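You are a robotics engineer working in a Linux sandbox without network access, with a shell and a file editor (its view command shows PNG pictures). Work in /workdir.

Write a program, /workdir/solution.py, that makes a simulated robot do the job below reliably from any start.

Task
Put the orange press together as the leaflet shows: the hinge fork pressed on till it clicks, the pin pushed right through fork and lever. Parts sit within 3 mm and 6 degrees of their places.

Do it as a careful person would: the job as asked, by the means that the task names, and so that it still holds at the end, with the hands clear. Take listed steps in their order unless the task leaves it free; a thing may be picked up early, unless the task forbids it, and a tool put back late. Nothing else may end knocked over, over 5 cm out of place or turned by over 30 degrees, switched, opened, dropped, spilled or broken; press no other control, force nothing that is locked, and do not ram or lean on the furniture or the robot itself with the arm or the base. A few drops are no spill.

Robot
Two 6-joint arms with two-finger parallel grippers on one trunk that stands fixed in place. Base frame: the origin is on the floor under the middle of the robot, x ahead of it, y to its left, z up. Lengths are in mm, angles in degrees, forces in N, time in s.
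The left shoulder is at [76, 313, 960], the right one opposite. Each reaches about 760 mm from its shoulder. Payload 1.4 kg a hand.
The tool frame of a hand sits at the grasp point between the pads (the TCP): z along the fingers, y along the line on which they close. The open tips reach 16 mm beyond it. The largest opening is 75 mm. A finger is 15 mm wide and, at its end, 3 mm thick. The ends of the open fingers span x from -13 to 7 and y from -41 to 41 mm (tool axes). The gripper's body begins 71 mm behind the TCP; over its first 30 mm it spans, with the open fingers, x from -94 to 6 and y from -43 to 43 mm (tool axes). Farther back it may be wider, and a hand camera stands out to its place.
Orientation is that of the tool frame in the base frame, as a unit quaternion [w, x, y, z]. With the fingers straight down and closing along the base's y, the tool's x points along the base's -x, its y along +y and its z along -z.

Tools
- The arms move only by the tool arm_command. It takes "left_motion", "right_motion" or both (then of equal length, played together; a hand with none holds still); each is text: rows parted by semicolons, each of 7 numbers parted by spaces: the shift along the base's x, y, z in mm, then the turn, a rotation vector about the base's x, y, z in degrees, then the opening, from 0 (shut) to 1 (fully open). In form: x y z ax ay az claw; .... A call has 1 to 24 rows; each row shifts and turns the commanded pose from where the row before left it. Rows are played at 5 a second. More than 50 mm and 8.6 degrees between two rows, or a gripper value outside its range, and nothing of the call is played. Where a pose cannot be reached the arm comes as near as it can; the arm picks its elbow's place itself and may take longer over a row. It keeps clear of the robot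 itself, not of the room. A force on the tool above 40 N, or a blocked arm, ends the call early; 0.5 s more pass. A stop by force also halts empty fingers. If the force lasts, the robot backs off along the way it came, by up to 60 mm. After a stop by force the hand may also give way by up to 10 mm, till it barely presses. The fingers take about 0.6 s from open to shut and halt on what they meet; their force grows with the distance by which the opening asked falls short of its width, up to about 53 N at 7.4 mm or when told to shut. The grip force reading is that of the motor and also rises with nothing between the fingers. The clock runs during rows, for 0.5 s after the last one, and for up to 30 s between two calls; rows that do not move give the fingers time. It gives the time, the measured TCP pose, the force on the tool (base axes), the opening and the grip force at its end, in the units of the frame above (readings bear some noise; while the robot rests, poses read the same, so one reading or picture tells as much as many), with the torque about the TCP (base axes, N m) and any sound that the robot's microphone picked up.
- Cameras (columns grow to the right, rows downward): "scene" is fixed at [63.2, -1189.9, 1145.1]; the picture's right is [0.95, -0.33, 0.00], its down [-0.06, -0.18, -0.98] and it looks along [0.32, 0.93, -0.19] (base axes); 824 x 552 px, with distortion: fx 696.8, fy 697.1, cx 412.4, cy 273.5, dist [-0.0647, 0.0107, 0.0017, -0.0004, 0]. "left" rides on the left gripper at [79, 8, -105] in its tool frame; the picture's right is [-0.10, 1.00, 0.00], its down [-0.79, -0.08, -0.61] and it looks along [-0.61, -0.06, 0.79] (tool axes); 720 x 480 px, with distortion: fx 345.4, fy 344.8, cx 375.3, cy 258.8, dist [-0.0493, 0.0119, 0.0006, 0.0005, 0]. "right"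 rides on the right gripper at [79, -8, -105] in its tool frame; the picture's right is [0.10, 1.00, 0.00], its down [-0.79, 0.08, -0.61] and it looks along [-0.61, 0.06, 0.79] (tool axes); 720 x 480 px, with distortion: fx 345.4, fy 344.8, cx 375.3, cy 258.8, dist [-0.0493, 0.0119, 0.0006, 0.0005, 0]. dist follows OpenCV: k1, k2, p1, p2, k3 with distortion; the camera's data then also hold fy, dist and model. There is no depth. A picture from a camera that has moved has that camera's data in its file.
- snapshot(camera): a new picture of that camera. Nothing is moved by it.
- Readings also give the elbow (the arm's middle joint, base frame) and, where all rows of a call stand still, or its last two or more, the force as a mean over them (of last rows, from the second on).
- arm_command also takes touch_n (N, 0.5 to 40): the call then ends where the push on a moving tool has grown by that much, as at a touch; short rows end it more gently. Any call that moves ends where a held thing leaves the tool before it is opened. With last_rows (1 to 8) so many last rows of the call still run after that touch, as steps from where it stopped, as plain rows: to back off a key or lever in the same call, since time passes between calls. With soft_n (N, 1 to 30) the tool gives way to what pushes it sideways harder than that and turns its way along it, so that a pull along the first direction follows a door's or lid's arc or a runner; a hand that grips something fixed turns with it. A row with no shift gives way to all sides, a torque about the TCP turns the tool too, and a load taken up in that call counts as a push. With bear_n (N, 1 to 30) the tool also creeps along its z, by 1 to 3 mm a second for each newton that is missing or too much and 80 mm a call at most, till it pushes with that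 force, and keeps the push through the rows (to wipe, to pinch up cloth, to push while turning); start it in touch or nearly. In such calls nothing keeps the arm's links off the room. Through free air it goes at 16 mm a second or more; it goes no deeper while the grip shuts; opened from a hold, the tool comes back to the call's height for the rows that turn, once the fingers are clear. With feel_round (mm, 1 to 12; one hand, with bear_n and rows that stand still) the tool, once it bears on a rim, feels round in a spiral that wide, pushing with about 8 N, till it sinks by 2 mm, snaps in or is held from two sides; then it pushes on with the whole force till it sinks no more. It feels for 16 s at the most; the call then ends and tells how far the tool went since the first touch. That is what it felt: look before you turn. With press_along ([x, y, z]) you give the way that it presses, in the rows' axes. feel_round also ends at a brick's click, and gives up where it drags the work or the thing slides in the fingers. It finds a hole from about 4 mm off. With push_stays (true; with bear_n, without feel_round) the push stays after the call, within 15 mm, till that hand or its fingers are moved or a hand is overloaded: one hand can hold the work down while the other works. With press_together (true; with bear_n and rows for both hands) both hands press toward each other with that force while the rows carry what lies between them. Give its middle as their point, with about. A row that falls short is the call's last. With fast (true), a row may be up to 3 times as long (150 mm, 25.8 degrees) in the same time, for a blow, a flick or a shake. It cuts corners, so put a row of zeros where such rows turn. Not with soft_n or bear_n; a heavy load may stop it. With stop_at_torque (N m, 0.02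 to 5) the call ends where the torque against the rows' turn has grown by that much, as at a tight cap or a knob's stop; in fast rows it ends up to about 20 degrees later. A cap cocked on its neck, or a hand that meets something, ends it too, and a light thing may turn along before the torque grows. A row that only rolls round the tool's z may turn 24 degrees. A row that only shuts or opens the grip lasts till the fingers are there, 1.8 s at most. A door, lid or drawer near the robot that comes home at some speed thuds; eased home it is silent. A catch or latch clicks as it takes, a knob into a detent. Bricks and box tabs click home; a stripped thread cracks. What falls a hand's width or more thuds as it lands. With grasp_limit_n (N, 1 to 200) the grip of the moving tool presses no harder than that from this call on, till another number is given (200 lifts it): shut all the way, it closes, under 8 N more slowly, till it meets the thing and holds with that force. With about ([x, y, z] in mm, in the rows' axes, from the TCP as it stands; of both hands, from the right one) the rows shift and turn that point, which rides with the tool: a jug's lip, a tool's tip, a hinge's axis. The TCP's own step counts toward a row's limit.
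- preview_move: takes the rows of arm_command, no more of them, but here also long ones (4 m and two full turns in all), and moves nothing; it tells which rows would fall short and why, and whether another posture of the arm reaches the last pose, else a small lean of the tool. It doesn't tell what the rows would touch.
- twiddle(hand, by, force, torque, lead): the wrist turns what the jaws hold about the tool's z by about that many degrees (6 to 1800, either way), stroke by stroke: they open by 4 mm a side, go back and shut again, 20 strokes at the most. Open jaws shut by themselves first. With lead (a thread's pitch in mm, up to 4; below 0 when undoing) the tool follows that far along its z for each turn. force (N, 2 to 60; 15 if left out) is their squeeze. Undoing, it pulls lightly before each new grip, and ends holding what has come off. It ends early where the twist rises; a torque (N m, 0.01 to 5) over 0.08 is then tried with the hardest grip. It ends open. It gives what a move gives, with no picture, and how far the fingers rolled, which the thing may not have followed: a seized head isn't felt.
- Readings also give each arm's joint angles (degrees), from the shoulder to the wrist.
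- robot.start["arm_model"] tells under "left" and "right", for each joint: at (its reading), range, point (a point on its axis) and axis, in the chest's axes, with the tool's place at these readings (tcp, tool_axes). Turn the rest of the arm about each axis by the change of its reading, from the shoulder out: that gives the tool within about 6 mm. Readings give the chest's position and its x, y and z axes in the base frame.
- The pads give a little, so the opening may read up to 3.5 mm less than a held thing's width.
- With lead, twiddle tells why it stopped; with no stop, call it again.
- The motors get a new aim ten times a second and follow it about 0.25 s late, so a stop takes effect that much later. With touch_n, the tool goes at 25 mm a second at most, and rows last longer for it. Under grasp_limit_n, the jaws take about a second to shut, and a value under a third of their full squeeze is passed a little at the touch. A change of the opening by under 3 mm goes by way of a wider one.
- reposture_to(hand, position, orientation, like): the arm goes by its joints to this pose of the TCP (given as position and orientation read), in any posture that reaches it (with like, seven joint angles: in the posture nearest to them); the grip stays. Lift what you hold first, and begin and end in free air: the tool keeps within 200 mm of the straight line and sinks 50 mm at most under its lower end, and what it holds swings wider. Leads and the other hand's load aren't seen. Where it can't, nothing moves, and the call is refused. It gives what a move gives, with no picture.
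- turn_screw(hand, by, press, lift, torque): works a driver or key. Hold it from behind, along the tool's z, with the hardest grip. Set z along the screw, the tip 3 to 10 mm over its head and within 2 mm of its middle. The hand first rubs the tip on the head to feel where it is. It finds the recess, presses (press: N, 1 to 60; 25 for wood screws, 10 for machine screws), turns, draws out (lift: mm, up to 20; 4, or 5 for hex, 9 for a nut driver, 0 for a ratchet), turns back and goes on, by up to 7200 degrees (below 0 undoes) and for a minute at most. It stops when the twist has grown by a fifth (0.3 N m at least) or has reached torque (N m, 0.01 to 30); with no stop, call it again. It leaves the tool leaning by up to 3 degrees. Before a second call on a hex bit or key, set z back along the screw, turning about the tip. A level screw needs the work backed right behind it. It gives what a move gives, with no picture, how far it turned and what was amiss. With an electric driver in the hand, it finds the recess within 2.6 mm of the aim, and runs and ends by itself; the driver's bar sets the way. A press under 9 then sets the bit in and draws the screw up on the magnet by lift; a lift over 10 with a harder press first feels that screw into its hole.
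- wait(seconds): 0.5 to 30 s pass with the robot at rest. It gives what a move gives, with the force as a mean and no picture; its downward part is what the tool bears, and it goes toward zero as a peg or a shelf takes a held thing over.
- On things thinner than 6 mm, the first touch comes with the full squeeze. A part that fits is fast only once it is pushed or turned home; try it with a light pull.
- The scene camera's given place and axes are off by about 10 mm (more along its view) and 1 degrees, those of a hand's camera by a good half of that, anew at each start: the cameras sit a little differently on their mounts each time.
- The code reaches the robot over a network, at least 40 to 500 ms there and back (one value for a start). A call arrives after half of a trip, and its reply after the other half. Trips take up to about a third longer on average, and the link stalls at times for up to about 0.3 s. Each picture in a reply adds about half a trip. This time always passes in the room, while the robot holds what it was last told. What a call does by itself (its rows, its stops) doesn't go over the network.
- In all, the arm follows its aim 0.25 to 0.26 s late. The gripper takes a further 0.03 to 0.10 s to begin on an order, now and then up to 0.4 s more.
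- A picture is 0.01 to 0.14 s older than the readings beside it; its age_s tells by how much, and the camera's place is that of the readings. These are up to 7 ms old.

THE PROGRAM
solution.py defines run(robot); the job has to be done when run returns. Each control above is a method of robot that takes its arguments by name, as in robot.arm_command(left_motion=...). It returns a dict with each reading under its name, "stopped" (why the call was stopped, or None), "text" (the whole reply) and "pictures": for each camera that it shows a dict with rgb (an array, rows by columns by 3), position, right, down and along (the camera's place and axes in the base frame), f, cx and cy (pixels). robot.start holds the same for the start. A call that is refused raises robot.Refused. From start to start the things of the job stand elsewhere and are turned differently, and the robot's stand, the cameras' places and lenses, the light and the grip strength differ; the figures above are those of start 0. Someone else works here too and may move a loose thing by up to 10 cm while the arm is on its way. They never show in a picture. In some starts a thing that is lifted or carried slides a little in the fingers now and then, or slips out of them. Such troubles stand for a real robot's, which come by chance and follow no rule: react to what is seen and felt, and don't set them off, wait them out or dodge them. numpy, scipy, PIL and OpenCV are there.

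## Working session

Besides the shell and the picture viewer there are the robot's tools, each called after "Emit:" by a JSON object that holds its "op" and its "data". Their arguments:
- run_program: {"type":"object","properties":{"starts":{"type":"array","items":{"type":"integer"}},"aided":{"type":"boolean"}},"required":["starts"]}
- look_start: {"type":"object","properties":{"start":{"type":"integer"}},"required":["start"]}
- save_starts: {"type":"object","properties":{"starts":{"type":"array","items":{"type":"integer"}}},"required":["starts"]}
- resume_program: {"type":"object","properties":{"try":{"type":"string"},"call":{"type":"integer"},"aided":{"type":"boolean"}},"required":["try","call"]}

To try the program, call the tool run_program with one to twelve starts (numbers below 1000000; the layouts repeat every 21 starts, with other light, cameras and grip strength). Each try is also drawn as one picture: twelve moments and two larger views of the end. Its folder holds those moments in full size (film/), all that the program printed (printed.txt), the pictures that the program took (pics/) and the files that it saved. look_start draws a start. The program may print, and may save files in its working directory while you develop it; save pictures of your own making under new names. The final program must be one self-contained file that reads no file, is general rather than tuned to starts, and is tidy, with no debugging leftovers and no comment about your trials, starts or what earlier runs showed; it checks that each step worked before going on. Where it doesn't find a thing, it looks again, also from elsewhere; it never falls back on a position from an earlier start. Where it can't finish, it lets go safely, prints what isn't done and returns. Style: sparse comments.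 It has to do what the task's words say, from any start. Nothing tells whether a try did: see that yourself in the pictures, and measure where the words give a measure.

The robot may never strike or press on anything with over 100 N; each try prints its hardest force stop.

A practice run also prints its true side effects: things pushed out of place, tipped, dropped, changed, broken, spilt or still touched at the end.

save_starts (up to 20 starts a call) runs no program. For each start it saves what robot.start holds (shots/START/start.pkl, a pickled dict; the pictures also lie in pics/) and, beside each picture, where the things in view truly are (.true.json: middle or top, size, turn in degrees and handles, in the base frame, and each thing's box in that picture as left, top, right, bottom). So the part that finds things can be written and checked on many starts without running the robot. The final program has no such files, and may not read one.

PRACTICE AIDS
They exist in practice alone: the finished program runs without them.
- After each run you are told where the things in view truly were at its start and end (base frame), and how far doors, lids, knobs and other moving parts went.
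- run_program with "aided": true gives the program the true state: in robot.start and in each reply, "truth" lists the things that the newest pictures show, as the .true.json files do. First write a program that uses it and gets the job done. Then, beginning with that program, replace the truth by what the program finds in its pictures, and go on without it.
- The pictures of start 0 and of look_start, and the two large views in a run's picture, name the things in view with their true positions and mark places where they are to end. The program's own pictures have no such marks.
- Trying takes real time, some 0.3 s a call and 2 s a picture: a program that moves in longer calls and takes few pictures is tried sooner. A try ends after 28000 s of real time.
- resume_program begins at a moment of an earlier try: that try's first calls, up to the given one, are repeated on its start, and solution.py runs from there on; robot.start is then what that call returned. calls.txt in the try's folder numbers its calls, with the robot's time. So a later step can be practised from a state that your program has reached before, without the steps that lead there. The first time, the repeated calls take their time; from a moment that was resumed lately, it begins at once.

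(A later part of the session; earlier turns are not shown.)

```bash
cd /workdir; sed -n 900,1330p solution.py
```

```text
        quaternion = np.roll(reply[self.side + '_orientation'], -1)
        self.read = pose(Rotation.from_quat(quaternion).as_matrix(), reply[self.side + '_position'])
        self.width, self.force = reply[self.side + '_gripper_width'], np.array(reply[self.side + '_wrist_force'])
        self.reply = reply
        if self.load is not None:
            self.load.T = self.tool @ self.hold

    def commands(self, Q):
        low, high = self.range.T
        return self.chain(np.clip(Q - self.droop(Q), low + np.radians([.3, .3, 17, .3, .3, .3]), high - np.radians(.3)))[0]

    def play(self, Q, rest=1, **options):
        """Asks for these read joint angles, a row each. Returns why the arm stopped early, if it did."""
        poses = [self.command]
        for T in self.commands(Q) if len(Q) else []:
            last, d = poses[-1], gap(poses[-1], T)
            n = int(max(norm(d[:3]) / 48, np.degrees(norm(d[3:])) / 8.4)) + 1
            poses += [nudge(last, d * (k + 1) / n) for k in range(n)]
        poses += poses[-1:] * rest
        rows = [gap(A, B) * np.r_[1, 1, 1, np.degrees([1, 1, 1])] for A, B in zip(poses, poses[1:])]
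        for k in range(0, len(rows), 24):
            text = ';'.join(' '.join('%.3f' % v for v in (*row, self.opening / 75)) for row in rows[k:k + 24])
            self.note(self.robot.arm_command(**{self.side + '_motion': text}, **options))
            stopped = self.reply['stopped'] or 'out of reach' in self.reply['text'] and 'out of reach'
            self.command, self.heard = poses[min(k + 24, len(rows))], self.heard + str(self.reply.get('heard', ''))
            if self.load is not None and (self.width < .3 * self.pinch or 'left the tool' in str(stopped)):
                self.load = None
                self.anchor()
                raise Dropped
            if stopped:
                self.anchor()
                return stopped

    def anchor(self):
        """Sets the command anew to where the arm is, since a stop leaves it unknown."""
        self.command, T = self.read.copy(), self.commands(self.q[None])[0]
        with suppress(self.robot.Refused):
            self.note(self.robot.reposture_to(
                hand=self.side, position=T[:3, 3].tolist(), like=list(self.reply[self.side + '_joint angles']),
                orientation=np.roll(Rotation.from_matrix(T[:3, :3]).as_quat(), 1).tolist()))
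            self.command = T

    def steer(self, T, step=12., rest=1, **options):
        """Commands a straight line to the tool pose T, or as far along it as the arm reaches."""
        start = self.aimed
        n = int(max(apart(start, T)[0] / step, apart(start, T)[1] / 4)) + 1
        Q = self.joints(np.array([nudge(start, gap(start, T) * (k + 1) / n) for k in range(n)]))
        Q = Q[np.minimum.accumulate(self.slack(Q)) > min(-4, self.slack(self.asked) - 1)]
        return self.play(Q, max(rest, not len(Q)), **options)

    def settle(self, T, within=1., tries=3, way=None, point=np.zeros(3), weights=np.eye(3)):
        """Brings a point of the tool to its place in T by the readings; False if it is blocked. With a way, each try
        ends in a run-up along it, so that the joints' friction does not bend a move that goes on that way."""
        goal = self.joints(T)[0]
        back = np.zeros((1, 6)) if way is None else np.outer([1, 1, .5, 0], self.joints(shifted(T, -12 * way))[0] - goal)
        if self.slack(goal) < -4:
            return False
        if apart(self.aimed, T)[0] > 7 or apart(self.tool, T)[0] > 5:
            self.steer(T) if way is None else self.play(goal + back)
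        for k in range(tries):
            error, ahead = goal - self.q, apply(T, point) - apply(self.tool, point)
            miss = norm(weights @ ahead) + .2 * apart(self.tool, T)[1]
            if miss < within * (1 + .06 * k) or np.abs(error).max() > .1:
                break
            self.play(self.asked + error * max(.9 - .15 * k, .35) + back)
            if way is None and self.force @ unit(ahead) < -9:
                self.steer(self.tool)
                return False
        self.lag = np.clip(self.asked - self.q, -.04, .04)
        return True

    def press(self, poses, point, forces, step=5.):
        """Goes through tool poses, commanding each so far beyond that a point of the tool presses with its force."""
        Q = self.joints(poses)
        Q += self.lag + self.give(Q, point, forces)
        n = int(apart(self.aimed, self.tools(Q[:1])[0])[0] / step) + 1
        return self.play(np.r_[np.linspace(self.asked, Q[0], n + 1)[1:-1], Q])

    def grip(self, opening, rows=2, **options):
        self.opening = float(np.clip(opening, 0, 75))
        return self.play([], rows, **options)

    def look(self):
        picture = self.robot.snapshot(camera=self.side)['pictures'][self.side]
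        self.read = camera_pose(picture) @ inv(self.drawn_mount)
        view = View(picture, self.tool @ self.mount, self.white, Body(self.fingers, inv(self.mount)))
        view.arm, view.q, self.view = self, self.q, view
        if self.load is not None:
            self.load.T = self.tool @ self.hold
        return view

    def imagine(self, T, width=None):
        """The view that the camera would have from the pose T."""
        return View(self.view.picture, T, hand=Body(hand_shape(self.side, round(width or self.width)), inv(self.mount)))

    @property
    def fingers(self):
        return hand_shape(self.side, round(self.width))

    def trust(self, view):
        """Takes the camera pose that a fit gave the view as the truth near this posture."""
        self.bias = self.bias @ inv(self.tools(view.q)[0]) @ view.T @ inv(self.mount)

    def find_mount(self, views):
        """Places the camera on the hand by the outlines of the fingers."""
        hands = [Body(v.hand.shape, np.eye(4), rims_only=True) for v in views]
        for v in views:
            v.T, v.hand = self.drawn_mount, None
        d = np.arange(-16.5, 17, 1.5)
        shifts = np.stack(np.meshgrid(d, d, d), -1).reshape(-1, 3)
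        outlines = [Outline(v, hand, step=8) for v, hand in zip(views, hands)]
        score = sum(o.rate(o.view.project(o.P - shifts[:, None])) for o in outlines)
        for v in views:
            v.T = shift(shifts[score.argmax()]) @ v.T
        ties = [Tie(views[0], 6, .5, T=self.drawn_mount)] + [Tie(v, .02, .01, views[0]) for v in views[1:]]
        fit(list(zip(views, hands)), ties)
        self.mount = views[0].T
        for v, hand in zip(views, hands):
            v.T, v.hand = self.tools(v.q)[0] @ self.mount, Body(hand.shape, inv(self.mount))

    def spheres(self, q, width, load=np.zeros((0, 3))):
        """Centres and radii that fill the hand, its load and the forearm, for rows of joint angles."""
        T, (_, _, elbow, pitch, yaw, _) = self.tools(q), self.chain(q + self.errors[:6])[1].transpose(1, 0, 2)
        local, radii = hand_spheres(self.side, round(width))
        limb = [elbow + (pitch - elbow) * t for t in np.linspace(0, 1, 7)] + [(pitch + yaw) / 2, yaw]
        hand = np.r_[load, local] @ T[:, :3, :3].transpose(0, 2, 1) + T[:, None, :3, 3]
        return np.concatenate([hand, np.stack(limb, 1)], 1), np.r_[np.zeros(len(load)), radii, [40] * 6, 46, 44, 52]

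    def skin(self, q, width=None):
        """Points on a shell round the whole arm, which the other arm may touch but not enter."""
        centres, radii = self.spheres(q[None], width or self.width)
        _, shoulder, elbow = self.chain(q)[1][0, :3]
        centres, radii = np.r_[centres[0], np.linspace(shoulder, elbow, 7)], np.r_[radii, [45] * 7]
        ball = unit(np.random.default_rng(0).normal(size=(60, 3)))
        few = (radii > 0) | (np.arange(len(radii)) % 8 == 0)
        return np.r_[centres, (centres[few, None] + ball * (radii[few, None, None] + 12)).reshape(-1, 3)]


def camera_pose(picture):
    return pose(rigid(np.c_[picture['right'], picture['down'], picture['along']]), picture['position'])


def sighting(view, outlines, base):
    """What a fitted view says about its camera: joint angles, pose in the base's frame, and a weight matrix."""
    J = np.vstack([o.slopes()[1] * np.sqrt(o.weight)[:, None] for o in outlines])
    spread = inv(J.T @ J / 2 + 1e-4 * np.eye(6)) + np.diag(np.r_[[.7] * 3, np.radians([.2] * 3)] ** 2)
    return view.q, inv(base.T) @ view.T, np.linalg.cholesky(inv(spread)).T


def calibrate(arms, base):
    """Finds the arms' errors and the place of the base from their sightings of it."""
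    arms = [arm for arm in arms if arm.sightings]
    data = [[np.array(column) for column in zip(*arm.sightings)] for arm in arms]

    def unpack(x):
        return nudge(base.T, np.r_[x[:2], 0, 0, 0, x[2] / 100]), Arm.PRIOR + Arm.SPREAD * x[3:].reshape(len(arms), -1)

    def residuals(x):
        T, errors = unpack(x)
        out = [x[3:]]
        for arm, e, (q, seen, W) in zip(arms, errors, data):
            A, B = T @ seen, arm.tools(q, e) @ arm.mount
            miss = dot(W, np.c_[B[:, :3, 3] - A[:, :3, 3], logr(B[:, :3, :3] @ A[:, :3, :3].transpose(0, 2, 1))][:, None])
            out.append((miss / (1 + dot(miss, miss)[:, None] / 40) ** .25).ravel())
        return np.concatenate(out)

    for arm in arms:
        arm.bias = np.eye(4)
    x = np.concatenate([np.zeros(3)] + [(arm.errors - Arm.PRIOR) / Arm.SPREAD for arm in arms])
    base.T, errors = unpack(least_squares(residuals, x, max_nfev=10, ftol=1e-3).x)
    for arm, e in zip(arms, errors):
        arm.errors = e


# ---------------------------------------------------------------- planning

TABLE = 740.
WAYS = (0., .8, 3.)


class Space:
    """How far an arm and its load keep from obstacle points, the table and the robot's stand."""

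    def __init__(self, arm, points, load=np.zeros((0, 3)), floor=TABLE):
        self.arm, self.tree, self.load, self.floor = arm, cKDTree(points), load, floor

    def clearance(self, q, width):
        """For each row of joint angles, up to 40 mm."""
        centres, radii = self.arm.spheres(q, width, self.load)
        x, y, z = np.moveaxis(centres, -1, 0)
        stand = np.hypot(np.maximum(x - 162, 0), np.maximum(z - 855, 0))
        shoulder = np.hypot(np.maximum(np.hypot(x - 60, np.abs(y) - 300) - 65, 0), np.maximum(z - 1010, 0))
        room = np.minimum.reduce([stand, shoulder, z - self.floor + 1])
        for pick, bound in ((radii == 0, 43), (radii > 0, 95)):
            nearest = self.tree.query(centres[:, pick], eps=.1, distance_upper_bound=bound)[0]
            room[:, pick] = np.minimum(room[:, pick], nearest - 2.5)
        return np.minimum((room - radii).min(1), 40)

    def escape(self, q, width, margin):
        """Joint angles along a short straight way from a tight place into free air."""
        T, here = self.arm.tools(q[None])[0], self.clearance(q[None], width)[0]
        best, inward = (here, q[None]), unit((self.arm.point[0] - T[:3, 3]) * [1, 1, 0])
        for way in (Z, Z - T[:3, 2], -T[:3, 2], Z + inward, Z + T[:3, 0], inward, T[:3, 0]) if here < margin else ():
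            Q = self.arm.joints(np.array([shifted(T, unit(way) * d) for d in np.arange(0, 130, 9.)]))
            Q = Q[np.minimum.accumulate(self.arm.slack(Q)) > min(1, self.arm.slack(q) - 1)]
            if len(Q):
                room = self.clearance(Q, width)
                room = np.minimum(room, margin) * (np.minimum.accumulate(room) > min(here - 1.5, 5)) - .05 * np.arange(len(Q))
                best = max(best, (room.max(), Q[:room.argmax() + 1]), key=lambda b: b[0])
        return best[1]

    def path(self, start, end, width, margin=24):
        """Joint angles along a clear way between two postures, or None."""
        def trace(*corners):
            return np.vstack([np.linspace(a, b, int(np.abs(b - a).max() / .04) + 2)[1:] for a, b in zip(corners, corners[1:])])

        def clear(Q):
            return all(self.clearance(Q[k::6], width).min() >= need for k in (2, 5, 0, 3, 1, 4) if k < len(Q))

        if self.arm.slack(end) < -4:
            return None
        need = min(*self.clearance(np.array([start, end]), width), margin) - 2
        if np.abs(end - start).max() < .25 and clear(trace(start, end)):
            return trace(start, end)
        out, back = self.escape(start, width, margin), self.escape(end, width, margin)[::-1]
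        start, end = out[-1], back[0]
        need = max(min(*self.clearance(np.array([start, end]), width), margin) - 4, 4)
        rng, n = np.random.default_rng(0), 300
        detour = rng.uniform(0, 1, (n, 1)) * rng.normal([0, -.45, .15, .15, 0, 0], [.15, .3, .35, .35, .15, .1], (n, 6))
        detour[0] = 0
        vias = start + np.sort(rng.choice([0, .1, .3, .5, .7, .9, 1], (n, 2)))[..., None] * (end - start) + detour[:, None]
        vias = vias[self.arm.slack(vias).min(1) > min(2, *self.arm.slack(np.array([start, end]))) - .1]
        corners = np.concatenate([np.tile(start, (len(vias), 1, 1)), vias, np.tile(end, (len(vias), 1, 1))], 1)
        for k in np.argsort(norm(np.diff(corners, axis=1) * [1.5, 1.5, 1.5, 1, 1, .5], axis=2).sum(1)):
            if self.clearance(vias[k], width).min() > need and clear(trace(*corners[k])):
                return np.vstack([out, out[-1:], trace(*corners[k]), back[:1], back])


def backed(T, way, distance):
    """Tool poses drawn back: upward, and the more against the fingers the greater way is."""
    T = np.array(T)
    T[..., :3, 3] += distance * unit(Z - way * T[..., :3, 2])
    return T


def strain(arm, *poses):
    """A cost for each tool pose that grows toward the arm's limits; its followers in poses count too."""
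    slack = np.min([arm.slack(arm.joints(T)) for T in poses], 0)
    return np.where(slack > 3, np.maximum(20 - slack, 0) / 8, np.inf)


def viewpoints(arm, target, near, far, n=700, seed=0):
    """Postures that put the target in the half of the picture above the fingers; with their camera poses."""
    rng = np.random.default_rng(seed)
    to = np.asarray(target) - arm.point[0]
    heading = np.degrees(np.arctan2(to[1], to[0]))
    angles = np.c_[heading + rng.uniform(-100, 100, n), -rng.uniform(-25, 60, n), rng.uniform(-70, 70, n)]
    R = Rotation.from_euler('ZYZ', angles, degrees=True).as_matrix() @ aim(0)
    ray = R @ arm.mount[:3, :3] @ unit(np.c_[rng.uniform(-.35, .35, n), rng.uniform(-.34, -.26, n), np.ones(n)])[..., None]
    T = np.tile(np.eye(4), (n, 1, 1))
    T[:, :3, :3], T[:, :3, 3] = R, target - rng.uniform(near, far, (n, 1)) * ray[..., 0] - R @ arm.mount[:3, 3]
    q = arm.joints(T)
    good = arm.slack(q) > 6
    return q[good], T[good] @ arm.mount


class Leg:
    """One carry: which arm takes which grasp, and where to. Where it ends in the air, the leg onward takes over."""

    def __init__(self, arm, grasp, origin, way_in, target, way_out, final, onward):
        self.arm, self.grasp, self.final, self.onward = arm, grasp, final, onward
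        self.origin, self.way_in, self.target, self.way_out = origin, way_in, target, way_out


def blindness(arm, part, grasp, T, others=(), back=0):
    """A cost for how little the hand's camera sees of a part that lies at T when the hand is at, or over, its grasp."""
    view = arm.imagine(shifted(T @ grasp.entry, back * Z) @ arm.mount, grasp.open)
    depth = apply(inv(view.T) @ T, Outline(view, Body(part.shape, T), others, step=6, most=100).P)[:, 2]
    return 12 if len(depth) < 12 or depth.min() < 55 else max(45 - len(depth), 0) / 8


class Planner:
    """Finds the cheapest way of a part from its pose now to a goal, with stops on the table or from hand to hand.
    C holds the cost of each arm's grasps (columns) at the stations (rows): the start, the goals, then the stops."""

    def __init__(self, arms, part, now, goals, axis, obstacles, others, handicap):
        self.arms, self.part, self.axis, self.others = arms, part, axis, others
        self.holds = [(arm, grasp) for arm in arms for grasp in part.grasps]
        self.hold_cost = np.concatenate([np.array([g.cost for g in part.grasps]) + handicap(arm) for arm in arms])
        self.spaces = {arm: Space(arm, obstacles) for arm in arms}
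        self.stations, self.first_stop, self.takers, self.ways = [now] + goals, 1 + len(goals), {}, {}
        self.C = np.vstack([self.costs([now], [g.entry for g in part.grasps]), self.costs(goals, at_goal=True)])

    def costs(self, poses, frames=None, at_goal=False, flattest=-.25):
        grasps = self.part.grasps
        T = np.array(poses)[:, None] @ np.array(frames or [g.T for g in grasps])
        tips = np.array([[(x, y * (g.open / 2 + 3), 16, 1) for x in (-5.5, 7.1) for y in (-1, 1)] for g in grasps])
        ground = np.array([[min(apply(P, self.part.shape.V)[:, 2].min(), TABLE)] for P in poses])
        good = (T[..., 2, 2] < flattest) & (dot(T[:, :, None, 2], tips).min(2) > ground - 1.5)
        good &= [g.firm or not at_goal for g in grasps]
        T, rows = T[good], np.full((len(self.arms), *good.shape), np.inf, np.float32)
        more = [shifted(T, -self.axis * (self.part.travel + 10))] if at_goal else []
        for row, arm in zip(rows, self.arms) if len(T) else ():
            row[good] = strain(arm, T, backed(T, .8, 50), *more) + 2 * (1 + T[:, 2, 2]) + np.maximum(T[:, 2, 2] + .6, 0) * 6
        return np.hstack(rows)

    def add_stops(self, poses, flattest=-.25):
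        for k in range(0, len(poses), 60):
            some = np.array(poses[k:k + 60])
            distance = norm(some[:, :3, 3] - self.stations[0][:3, 3], axis=1).astype(np.float32)
            self.C = np.vstack([self.C, self.costs(some, flattest=flattest) + distance[:, None] / 400])
        self.stations += poses

    def add_handovers(self, n=1200):
        """Adds stops in the air between the arms, each with the hold by which the part is taken over there."""
        rng, first, poses = np.random.default_rng(0), len(self.C), []
        firm = [k for k, (_, grasp) in enumerate(self.holds) if grasp.firm and grasp.cost < 1 and grasp.T[2, 2] < -.6]
        for column in rng.choice(firm, n):
            arm, grasp = self.holds[column]
            yaw, tilt, roll, x, y, z = rng.uniform([10, 20, -110, 300, -150, 880], [100, 90, 110, 450, 150, 980])
            T = pose(aim(-arm.sign * yaw, tilt, roll), (x, y, z))
            if strain(arm, T) < .5:
                self.takers[first + len(poses)] = column
                poses.append(T @ inv(grasp.T))
        self.add_stops(poses, .2)
        palms = np.array([apply(grasp.T, [(0, 0, 0), (-44, 0, -110)]) for _, grasp in self.holds])
        sides = np.array([arm.sign for arm, _ in self.holds])
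        for station, column in self.takers.items():
            barred = (norm(palms - palms[column], axis=2) < [35, 140]).any(1) | (sides == sides[column])
            barred[column] = False
            self.C[station, barred] = np.inf

    def check(self, station, column):
        """The best way to come or go at a station, and what its tightness costs."""
        (arm, grasp), part, P = self.holds[column], self.part, self.stations[station]
        T, at_goal = P @ (grasp.T if station else grasp.entry), 0 < station < self.first_stop
        space, own, room, options = self.spaces[arm], Space(arm, apply(P, part.shape.cloud(3))), 40, []
        if station >= self.first_stop and space.tree.query(apply(P, part.shape.cloud(12)))[0].min() < 25:
            self.C[station] = np.inf
            return 0, np.inf
        steps = (5, 14, 25, 40, 55)
        if at_goal:
            q = arm.joints(np.array([shifted(T, -self.axis * d) for d in np.linspace(3, part.travel + 10, 6)]))
            room = space.clearance(q, grasp.width).min()
        elif self.takers.get(station, column) != column:
            taker, hold = self.holds[self.takers[station]]
            coming = taker.joints(np.array([backed(P @ hold.T, WAYS[-1], d) for d in steps[::2]]))
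            going = arm.joints(np.array([backed(T, WAYS[-1], d) for d in steps[::2]]))
            room = Space(arm, np.vstack([taker.skin(q, hold.open) for q in coming])).clearance(going, grasp.open).min() - 3
        for way in WAYS[-1:] if station in self.takers else WAYS:
            q = arm.joints(np.array([backed(T, way, d) for d in steps]))
            if arm.slack(q).min() > 2:
                width = grasp.width + 10 if station else grasp.open
                least = min(room, space.clearance(q, width).min(), own.clearance(q, grasp.open).min() + 2)
                options.append((max(8 - least, 0) / 3 + way / 10 if least > 1.5 else np.inf, way))
        cost, way = min(options, default=(np.inf, 0))
        if cost < np.inf and not at_goal:
            cost += sum(blindness(arm, part, grasp, P, self.others, back) * k for back, k in ((0, 1), (55, .4)))
        return way, cost

    def cheapest(self):
        """The cells of C where the carries of the cheapest route begin and end, and its cost."""
        C, first, hold_cost = self.C, self.first_stop, self.hold_cost.astype(np.float32)
        onward, tables = C[1:first].min(0) + hold_cost, [(C[1:first].argmin(0) + 1, None)]
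        totals, (air, taken) = [C[0] + onward], np.array([*self.takers.items()], int).reshape(-1, 2).T
        for _ in range(2 if len(C) > first else 0):
            leave = C[first:] + onward
            leave[air - first] = np.inf
            leave[air - first, taken] = C[air, taken] + onward[taken]
            through = C[first:] + leave.min(1)[:, None]
            onward = through.min(0) + hold_cost + 5
            tables.append((through.argmin(0) + first, leave.argmin(1)))
            totals.append(C[0] + onward)
        hops, column = np.unravel_index(np.argmin(totals), np.shape(totals))
        route, station = [], 0
        for target, next_column in tables[hops::-1]:
            route += [(station, column), (target[column], column)]
            station = target[column]
            column = column if next_column is None else next_column[station - first]
        return route, np.min(totals)

    def leg(self, route):
        (origin, column), (target, _) = route[:2]
        return Leg(*self.holds[column], self.stations[origin], self.ways[route[0]], self.stations[target], self.ways[route[1]],
                   target < self.first_stop, self.leg(route[2:]) if target in self.takers else None)

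    def first_leg(self, spots):
        """spots yields lists of poses on the table, which are drawn on while there is no good way without them."""
        bearable = 7
        for _ in range(1500):
            route, cost = self.cheapest()
            more = next(spots, None) if cost > bearable and self.C[0].min() < np.inf else None
            fresh = [cell for cell in route if cell not in self.ways]
            if more is not None:
                self.add_stops(more)
                bearable = 40
            elif cost > bearable == 40 and self.C[0].min() < np.inf and not self.takers:
                self.add_handovers()
            elif cost == np.inf:
                return None
            elif not fresh:
                return self.leg(route)
            else:
                for cell in fresh:
                    self.ways[cell], extra = self.check(*cell)
                    self.C[cell] += extra
                for cell in self.ways:
                    self.C[cell] -= .02


# ---------------------------------------------------------------- finding things on the table

CELL = 5.
GRID = np.stack(np.meshgrid(np.arange(150, 900, CELL), np.arange(-560, 560, CELL), indexing='ij'), -1)
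PLATE = np.array([(x, y, 15.) for y in (-38, 38, 0) for x in (-30, 10, -68, -104, -140)])


def table_layers(views, images, others, height, margin=2):
    """Images of each view laid out on the table's grid and averaged, and how many views show each cell."""
    total, count = 0, 0
    for view in views:
        C = apply(inv(view.T), np.dstack([GRID, np.full(GRID.shape[:2], TABLE + height)]))
        uv = view.pixel(C)
        shown = ((C[..., 2] > 40) * view.inside(uv) * (1 - share(view.cover(others, margin), uv)))
        total, count = total + np.array([share(image, uv) * shown for image in images(view)]), count + shown
    return total / (count + .01), count


def seeds(part, rest, views, others, centre, radius, count):
    """Places where the views agree on a patch of the part's colour and size with wood round it."""
    def blur(layer, mm):
```

```bash
cd /workdir; sed -n 1330,1760p solution.py
```

```text
    def blur(layer, mm):
        return cv2.GaussianBlur(layer * weight, (0, 0), mm / CELL) / (cv2.GaussianBlur(weight, (0, 0), mm / CELL) + .15)

    height = apply(rest, part.anchor)[2]
    (colour, wood), seen = table_layers(views, lambda v: (v.masks[part.colour - 1], v.wood), others, height)
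    weight = seen / (seen + .25 * len(views) ** .5)
    score = (blur(colour, part.size / 3.5) - blur(colour, part.size)) * ramp(blur(wood, part.size + 15), .1, .45)
    score *= norm(GRID - centre[:2], axis=2) < radius
    found = []
    while len(found) < count and score.max() > .06:
        found.append(GRID.reshape(-1, 2)[score.argmax()])
        score *= norm(GRID - found[-1], axis=2) > max(part.size * .7, 22)
    return [np.r_[p, TABLE + height] for p in found]


def on_table(T):
    return pose(rot(Z, heading(T)), (*T[:2, 3], TABLE))


def steady(body, slop=1.):
    """Ties a loose body to lying on the table as body.rest has it or, without a rest, to where it is."""
    if body.rest is None:
        return Tie(body, 8 * slop, 8 * slop)
    flat = pose(rot(Z, heading(body.T @ inv(body.rest))) @ body.rest[:3, :3], (*body.T[:2, 3], TABLE + body.rest[2, 3]))
    degrees = slop * (.7 if np.abs(body.rest[2, :3]).max() > .999 or body.shape.radius < 35 else 3)
    middle = shift(body.shape.middle)
    return Tie(body, (25, 25, 1.5 * slop), (degrees, degrees, 25), T=flat @ middle, at=middle)


def clarity(view, point, radius, others, by_size=True):
    """How large and how freely a ball round the point shows in a view."""
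    ball = unit(np.random.default_rng(0).normal(size=(40, 3))) * radius * [.7, .7, .3] + point
    C = apply(inv(view.T), ball)
    free = (C[:, 2] > 40) & view.inside(view.pixel(C)) & (cast(view, view.occluders(others), C / C[:, 2:])[0] > C[:, 2])
    return free.mean() ** 3 * (300 / norm(point - view.T[:3, 3])) ** by_size


def hunt(part, rest, seed, view, others, slop=1.):
    """Fits of the part, lying as rest, near a seed point in one view: (support, body), the best first."""
    def placed(yaw, at):
        return Body(part.shape, pose(rot(Z, yaw), at) @ shift(-apply(rest, part.anchor)) @ rest, rest)

    def trial(yaw, at, reach):
        outline = Outline(view, placed(yaw, at), others, step=4, most=90)
        pixels, score = slide([outline], reach) if len(outline.P) > 10 else (0, 0)
        return score * len(outline.P) ** .3, yaw, view.onto(view.project(at) + pixels, at[2])[0]

    span = 360 / part.turns(rest)
    reach = 16 if slop < 2 and rest is part.rests[0] else 26
    step = span / np.ceil(span / min(900 / part.shape.radius, 15)) if span > 20 else span
    trials = sorted((trial(yaw, seed, reach) for yaw in np.arange(0, span - 1, step)), key=lambda t: -t[0])
    fits, tried = [], []
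    for _, yaw, at in trials:
        if len(fits) < 3 and all(abs((yaw - other + span / 2) % span - span / 2) > 1.5 * step for other in tried):
            tried.append(yaw)
            finer = yaw + step * np.arange(-2, 3) / 4 if span > 20 else [yaw]
            _, yaw, at = max((trial(turn, at, 8) for turn in finer), key=lambda t: t[0])
            body = placed(yaw, at)
            reaches = (12, 8, 6, 4, 3, 2, 2) if slop > 2 else (7, 4, 3, 2, 2)
            fits.append((support(fit([(view, body)], [steady(body, slop)], others, reaches)[0]), body))
    return sorted(fits, key=lambda t: -t[0])


def find(part, views, others, centre=np.zeros(3), radius=2000, rests=None, slop=1., enough=.62, plate=None):
    """The best fit of a part on the table, or on the plate of a base, in these views: its score and its body.
    Unless rests are named, it may lie in any of its ways, or lean on something."""
    best, tried, ways, judge = (0, None), [], rests or part.rests, support if rests else credit
    if plate is None:
        places = [seeds(part, rest, views, others, centre, radius, 5 if len(ways) == 1 else 3) for rest in ways]
    else:
        ways = [shifted(rest, PLATE[0, 2] * Z) for rest in ways]
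        places = [level(apply(plate.T, PLATE)[:, :2], TABLE + apply(rest, part.anchor)[2]) for rest in ways]
    for rank in range(max(map(len, places))):
        for rest, seed in [(rest, found[rank]) for rest, found in zip(ways, places) if rank < len(found)]:
            clear = np.array([clarity(v, seed, part.shape.radius, others) for v in views])
            ranked = [views[k] for k in np.argsort(-clear)[:3] if clear[k] > .25 * clear.max()]
            fits = hunt(part, rest, seed, ranked[0], others, slop)[:2] if ranked else []
            if len(ranked) > 1 or rests is None:
                fits = [(joint_fit(body, ranked, others, judge) if score > .25 else score, body) for score, body in fits]
                tried += [(score, body.T, ranked) for score, body in fits if score > .12 and rests is None]
            if fits:
                # Of rival fits, one must not win by having its weak side hidden.
                shown = [sum(len(Outline(v, body, others).P) for v in ranked) for _, body in fits]
                best = max(best, fits[np.argmax([f[0] * n ** .7 for f, n in zip(fits, shown)])], key=lambda t: t[0])
        if best[0] > enough:
            return best
    for _, T, ranked in sorted((t for t in tried if len(t[2]) > 1), key=lambda t: -t[0])[:5]:
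        body = roam(Body(part.shape, T, None), ranked, others, 14, 14, (1, .7, .5, .5, .35, .25, .15))
        best = max(best, (joint_fit(body, ranked, others, judge) - .05, body), key=lambda t: t[0])
    return best


def joint_fit(body, views, others, judge=support):
    """Fits a body on the table to several views, whose cameras may give a little. Returns its score."""
    poses = [v.T for v in views]
    ties = [steady(body)] + [Tie(v, 2, .5) for v in views]
    score = judge(fit([(v, body) for v in views], ties, others, (7, 4, 3, 2, 2))[0])
    for v, T in zip(views, poses):
        v.T = T
    return score


# ---------------------------------------------------------------- the room

# Hand poses high over the bench: x, distance to the arm's side, heading, lean.
LOOKOUTS = ((340, 170, -25, 20), (350, 60, -40, 25), (340, 200, -10, 10), (330, 220, 10, 25), (330, 50, -60, 10))


class Stuck(Exception):
    pass


class Room:
    """What is known of the bench, and how the arms move over it."""

    def __init__(self, robot):
        self.arms, self.kit = [Arm(robot, side) for side in ('left', 'right')], make_kit()
        self.base, self.leaflet, self.parts = None, None, {}
        self.floor, self.clutter, self.margin = TABLE + 150, np.array([[2000., 0, 0]]), np.zeros(GRID.shape[:2])
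        self.rng = np.random.default_rng(0)

    def other(self, arm):
        return self.arms[arm is self.arms[0]]

    def bodies(self, *but):
        return [b for b in (self.base, self.leaflet, *self.parts.values()) if b is not None and b not in but]

    def obstacles(self, *but):
        points = [self.clutter] + [apply(b.T, b.shape.cloud(4 + 6 * (b is self.leaflet))) for b in self.bodies(*but)]
        if self.base is not None and self.leaflet is None:
            points += [apply(self.base.T @ shift(x, 100, 0), leaflet_shape().cloud(15)) for x in (-200, 80)]
        return np.vstack(points)

    def space(self, arm):
        points = np.r_[self.obstacles(arm.load), self.other(arm).skin(self.other(arm).q)]
        if arm.load is None:
            return Space(arm, points, floor=self.floor)
        return Space(arm, points, apply(arm.hold, arm.load.shape.cloud(8)), self.floor)

    def move(self, arm, q, rest=2, shoo=True):
        """Takes the arm to a posture by a clear way, sending the other arm aside if need be. False if there is none."""
        arm.bias = np.eye(4)
        way, other = self.space(arm).path(arm.q, q, max(arm.width, arm.opening)), self.other(arm)
        stopped = 'out of reach'
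        if way is not None:
            arm.parked = False
            stopped = arm.play(np.r_[way[1:-1:2], [q]], rest)
            if not stopped and rest and apart(arm.tool, arm.aimed)[0] > 20:
                arm.steer(arm.tool)
                return False
        if stopped == 'out of reach' and shoo and other.load is None and not other.parked:
            self.park(other, False)
            return self.move(arm, q, rest, False)
        return not stopped

    def park(self, arm, shoo=True):
        if not arm.parked:
            arm.parked = self.move(arm, arm.joints(pose(aim(0, 10), (300, arm.sign * 430, 985)))[0], 0, shoo)

    def look_at(self, arm, target, radius, near, far, merit=lambda q: 0, ignore=(), steep=.7):
        """A view of a place from where it shows freely, or None."""
        q, cameras = viewpoints(arm, target, near, far, seed=self.rng.integers(1 << 30))
        if not len(q):
            return None
        space, others = self.space(arm), self.bodies(*ignore)
        score = merit(q) - .25 * norm(q - arm.q, axis=1) + 1.5 * np.minimum(-cameras[:, 2, 2], steep)
        picks = [k for k in np.argsort(-score)[:60] if space.clearance(q[k:k + 1], arm.width)[0] > 30][:12]
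        score[picks] += [3 * clarity(arm.imagine(cameras[k]), target, radius, others, False) for k in picks]
        for k in sorted(picks, key=lambda k: -score[k])[:3]:
            if self.move(arm, q[k]):
                return arm.look()

    def survey(self):
        views = []
        for arm in self.arms:
            views += self.first_sight(arm)
            for _ in range(10):
                seen = np.array([v.q for v in views if v.arm is arm])
                novelty = lambda q: 1.5 * np.minimum(norm((q[:, None] - seen) * [1, 1, 1, 1, 1, .6], axis=2).min(1), 1.5)
                view = self.look_at(arm, apply(self.base.T, (-50, 0, 50)), 110, 270, 400, novelty, [self.base])
                if view is not None:
                    views.append(view)
                    self.sight_base(view, 50 if len(arm.sightings) < 3 else 24)
                if len(arm.sightings) > 5:
                    break
            for x, y in ((620, 270), (340, 230)):
                views.append(self.look_at(arm, np.array([x, arm.sign * y, TABLE]), 130, 300, 400))
            self.park(arm)
        views = [v for v in views if v is not None]
        for view in views:
            view.T = view.arm.tools(view.q)[0] @ view.arm.mount
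        self.find_leaflet(views)
        self.find_parts(views)
        self.map_table(views)
        self.floor = TABLE

    def first_sight(self, arm):
        """Places the camera on the hand, and looks round until it has seen the base."""
        views = []
        for x, y, yaw, tilt in LOOKOUTS:
            if not self.move(arm, arm.joints(pose(aim(arm.sign * yaw, tilt), (x, arm.sign * y, 980)))[0]):
                continue
            views.append(arm.look())
            if len(views) == 1:
                arm.grip(0, 4)
                arm.find_mount(views + [arm.look()])
                arm.grip(75, 4)
            score, body = find(BASE, views[-1:], [], slop=5)
            if score > .6:
                if self.base is None:
                    self.base = Body(BASE.shape, on_table(body.T))
                views[-1].T = self.base.T @ inv(body.T) @ views[-1].T
                self.floor = TABLE + 85
                self.sight_base(views[-1], 8)
                return views
        if self.base is None or not views:
            raise Stuck('the base of the press was not found')
        return views

    def sight_base(self, view, reach):
        """Calibrates the arms by a view in which both the plate and the column can be matched."""
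        outlines, _ = register(view, [self.base], reach, spins=(-3, 0, 3) if reach > 30 else (0,))
        start, plate = view.T, shift(apply(self.base.T, BASE.anchor))
        for orbit in np.radians(level(np.r_[circle(2.5, 4), circle(5, 8), [[0, 0]]], 0)):
            column = outlines[0].P[:, 2] > 60
            if support(outlines, 150) > .68 and column.sum() > 20 and outlines[0].support(column) > .55:
                view.arm.sightings.append(sighting(view, outlines, self.base))
                return calibrate(self.arms, self.base)
            view.T = plate @ pose(rotv(orbit)) @ inv(plate) @ start
            outlines, _ = register(view, [self.base], 8)

    def find_leaflet(self, views):
        """The leaflet stands somewhere behind the base."""
        offsets = np.stack(np.meshgrid(np.arange(-180, 181, 5.), np.arange(-50, 61, 4.), 0), -1).reshape(-1, 3)
        offsets, best = offsets @ self.base.T[:3, :3].T, []
        for yaw in np.arange(-8, 9, 2):
            body = Body(leaflet_shape(), self.base.T @ pose(rot(Z, yaw), (-62, 125, 0)), rims_only=True)
            score = sum(o.rate(o.view.project(apply(body.T, o.P) + offsets[:, None]))
                        for o in (Outline(v, body, [self.base], step=15, most=50, margin=-100) for v in views) if len(o.P))
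            best.append((np.max(score), shifted(body.T, offsets[np.argmax(score)])))
        body.T = max(best, key=lambda b: b[0])[1]
        if joint_fit(body, views, [self.base]) > .4:
            self.leaflet = body

    def find_parts(self, views):
        for name in ('lever', 'ring', 'funnel', 'strainer', 'sleeve', 'fork', 'pin'):
            score, body = find(self.kit[name], views, self.bodies(), rests=self.kit[name].rests[:1])
            if score > .5:
                self.parts[name] = body

    def map_table(self, views):
        """Notes how much bare wood there is round each place, and the things that are no part of the job."""
        images = lambda v: (v.wood, np.minimum(v.light, v.masks[ORANGE - 1]))
        (wood, clay), _ = table_layers(views, images, self.bodies(), 0, 5)
        prints = [apply(b.T, b.shape.cloud(8))[:, :2] for b in self.parts.values()]
        under = cKDTree(np.vstack(prints or [[0, 0]])).query(GRID)[0] < 25
        self.margin = cv2.distanceTransform(((wood > .5) | under).astype(np.uint8), cv2.DIST_L2, 3) * CELL
        clay = cv2.morphologyEx(((clay > .6) & ~under).astype(np.uint8), cv2.MORPH_OPEN, np.ones((2, 2))) > 0
        self.clutter = np.vstack([self.clutter] + [level(GRID[clay], TABLE + z) for z in (12, 30)])


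# ---------------------------------------------------------------- loose parts

CARRIERS = {'funnel': 'ring', 'strainer': 'funnel', 'lever': 'fork', 'pin': 'fork'}


class Bench(Room):
    """Finding, taking and setting down the parts."""

    def __init__(self, robot):
        super().__init__(robot)
        self.seated, self.failures, self.balked, self.last_seen = [], [], [], {}

    def built(self):
        return [self.base] + [self.parts[name] for name in self.seated]

    def missing(self):
        return [name for name in self.kit if name not in self.seated]

    def axis(self, name):
        return self.goal(name)[:3, :3] @ self.kit[name].way

    def goal(self, name):
        """The seat of a part, on what carries it."""
        below = CARRIERS.get(name)
        if below is None:
            return self.base.T @ self.kit[name].seat
        carrier = self.parts[below].T
        if below == 'funnel':
            carrier = pose(self.base.T[:3, :3], carrier[:3, 3] + 55 * (carrier[:3, 2] - Z))
        return carrier @ inv(self.kit[below].seat) @ self.kit[name].seat

    def offset(self, name):
        """How far a part is short of its seat, how far its mouth has to go to the side (press axes), and its tilt."""
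        part, goal, T = self.kit[name], self.goal(name), self.parts[name].T
        T = T @ part.twin(T, goal)
        d = part.mouth - apply(inv(goal) @ T, part.mouth)
        turn = np.degrees(logr(goal[:3, :3].T @ T[:3, :3]))
        return d @ part.way, d - part.way * (d @ part.way), norm(turn - part.spin * (turn @ part.spin))

    def engaged(self, name):
        part, (along, aside, tilt) = self.kit[name], self.offset(name)
        return -4 < along < part.travel - 3.5 and norm(part.tight @ aside) < 3.5 and norm(aside) < 12 and tilt < 9

    def wood_round(self, points):
        cells = np.rint((points[:, :2] - GRID[0, 0]) / CELL).astype(int)
        return self.margin[tuple(np.clip(cells, 0, np.array(self.margin.shape) - 1).T)]

    def spots(self, name):
        """Poses on bare wood where a part may be set down for a new grasp: upright ones, then all others."""
        part, margin = self.kit[name], self.margin
        taken = cKDTree(self.obstacles(self.parts[name])[:, :2])
        leaning = [resting(part.shape, rot(Z, a) @ [.85, 0, .5]) for a in (0, 90, 180, 270) if name in ('ring', 'strainer')]
        for rests, stride in ((part.rests[:1], 10), (part.rests[1:] + leaning, 20)):
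            places = GRID[::stride, ::stride][margin[::stride, ::stride] > 35]
            places = places[(places[:, 0] > 230) & (places[:, 0] < 620) & (np.abs(places[:, 1]) < 380)]
            places = places[taken.query(places)[0] > 45]
            poses = [pose(rot(Z, yaw), (*p, TABLE)) @ shift(-apply(rest, part.anchor) * [1, 1, 0]) @ rest
                     for p in places for rest in rests for yaw in range(0, 360 // part.turns(rest), 30)]
            yield [T for T in poses if self.wood_round(apply(T, part.shape.cloud(25))).min() > 10]

    def handicap(self, name, arm):
        """Costs for the grasps that are like ones that have failed."""
        G = np.array([g.entry for g in self.kit[name].grasps])
        failed = [T for who, what, T in self.failures if (who, what) == (arm, name)]
        return sum(2.5 * np.exp(-norm((G - T)[:, :3] / [.6, .6, .6, 25], axis=(1, 2)) ** 2) for T in failed)

    def lose(self, name):
        if name in self.parts:
            self.last_seen[name] = self.parts.pop(name).T

    def balk(self, name, why):
        """Has a part looked for anew, unless that has not helped several times."""
        self.lose(name)
        self.balked.append(name)
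        if self.balked.count(name) > 4:
            raise Stuck(f'the {name} {why}')

    def respot(self, name, view):
        """Refits a loose part in a new view, unless it is hidden, searching round its last place if it is not there."""
        def refit(S):
            fresh = Body(body.shape, body.T @ S, body.rest @ S if lying else None)
            outline = Outline(view, fresh, others, step=5, most=120)
            if len(outline.P) < 12:
                return 0, None
            pixels, _ = slide([outline], 24 if lying else 8)
            fresh.T = shifted(fresh.T, view.T[:3, :2] @ (pixels / view.f * np.median(outline.place()[0][:, 2])))
            outlines, _ = fit([(view, fresh)], [steady(fresh, 1.3 if lying else .3)], others, (9, 6, 4, 3, 2, 2))
            return support(outlines, min(len(outline.P), 40)), fresh

        part, body, lying = self.kit[name], self.parts[name], self.parts[name].rest is not None
        others = self.bodies(body) + [Body(arm.fingers, arm.tool) for arm in self.arms if arm.load is body]
        if not lying:
            self.align(view)
        score, fresh = refit(np.eye(4))
        if fresh is None:
            return True
        # The fork looks much the same back to front.
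        if name == 'fork' and lying and (rival := refit(pose(rot(Z, 180))))[0] > score + .05:
            score, fresh = rival
        if score < .6:
            searched = find(part, [view], others, apply(body.T, body.shape.middle), 160)
            score, fresh = searched if searched[0] > score + .08 * (score > .5) else (score, fresh)
        if score > .5:
            twin = part.twin(fresh.T, body.T)
            body.T, body.rest = fresh.T @ twin, None if fresh.rest is None else fresh.rest @ twin
            return True
        self.lose(name)

    def align(self, view):
        """Corrects an arm by its view of the press, if that shows enough of it, or finds that the press has moved."""
        def registered():
            view.T = start
            return support(register(view, built, 20, others, mm=2.5, degrees=.7)[0]) > .5

        others, built, start = self.bodies(), self.built(), view.T
        points, poses = sum(len(Outline(view, b, others).P) for b in built), [b.T for b in built]
        if points > 60 and registered():
            return view.arm.trust(view)
        view.T = start
        score, base = find(BASE, [view], self.bodies(*built), self.base.T[:3, 3], 250) if points > 150 else (0, None)
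        if score > .5 and (apart(base.T, self.base.T)[0] > 8 or apart(base.T, self.base.T)[1] > 4):
            for body in built:
                body.T = on_table(base.T) @ inv(poses[0]) @ body.T
            if registered():
                return view.arm.trust(view)
            for body, T in zip(built, poses):
                body.T, view.T = T, start

    def seek_on_press(self, name):
        """Looks for a part where it was last seen, on the way to its seat, and cocked in it."""
        def rating(T):
            return sum(slide([Outline(v, Body(part.shape, T), others, step=5, most=120)], 6)[1] for v in views)

        part, best = self.kit[name], (.6, None)
        middle = apply(self.goal(name), part.shape.middle)
        views = [self.look_at(arm, middle, 60, 200, 330, ignore=self.built()) for arm in self.arms]
        views, others = [v for v in views if v is not None], self.bodies()
        for view in views:
            self.align(view)
        short = [shifted(self.goal(name), -self.axis(name) * d) for d in np.arange(0, part.travel, 4)]
        trials = [Body(part.shape, T, None) for T in [short[0], *sorted(short[1:], key=rating)[-3:], self.last_seen[name]]]
        tilts = np.radians(level(np.r_[circle(12, 6), circle(24, 10)], 0))
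        cocked = [nudge(shifted(self.goal(name), part.shape.radius * .7 * norm(t) * Z), np.r_[0, 0, 0, t]) for t in tilts]
        starts = [self.goal(name), self.last_seen[name]] + sorted(cocked, key=rating, reverse=True)[:7]
        roamed = (roam(Body(part.shape, T, None), views, others, 6, 5, (1, .7, .5, .25)) for T in starts if best[0] < .7)
        for body in chain(trials, roamed) if views else ():
            outlines, _ = fit([(v, body) for v in views], [steady(body, .5)], others, (8, 5, 3, 2, 2))
            beyond = apply(inv(self.goal(name)) @ body.T, part.shape.middle) - part.shape.middle
            if beyond @ part.way < 5 or norm(beyond) > 40:
                best = max(best, (support(outlines), body), key=lambda t: t[0])
        return best[1], views

    def seek(self, name):
        """Looks for a part from above, near its last place first and then all over the bench."""
        part, body, views = self.kit[name], None, []
        plate = apply(self.base.T, (-60, 0, 0))
        places = [np.array([x, y, TABLE]) for x in (380, 600) for y in (-250, 0, 250)] + [plate]
        self.floor = TABLE + 85
        if name in self.last_seen:
            middle = np.r_[apply(self.last_seen[name], part.shape.middle)[:2], TABLE]
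            if norm(middle - plate) < 125 or self.balked.count(name) % 2:
                body, views = self.seek_on_press(name)
            places = [middle] * 3 + sorted(places, key=lambda p: norm(p - middle))
        while places and body is None:
            place, known = places.pop(0), np.array([v.T[:3, 3] for v in views[-2:]] + [np.zeros(3)])
            for arm in sorted(self.arms, key=lambda a: -a.sign * place[1]):
                fresh = lambda q: np.minimum(norm((arm.tools(q) @ arm.mount)[:, None, :3, 3] - known, axis=2).min(1), 150) / 100
                view = self.look_at(arm, place, 110, 260, 380, fresh)
                if view is not None:
                    views = views[-2:] + [view]
```

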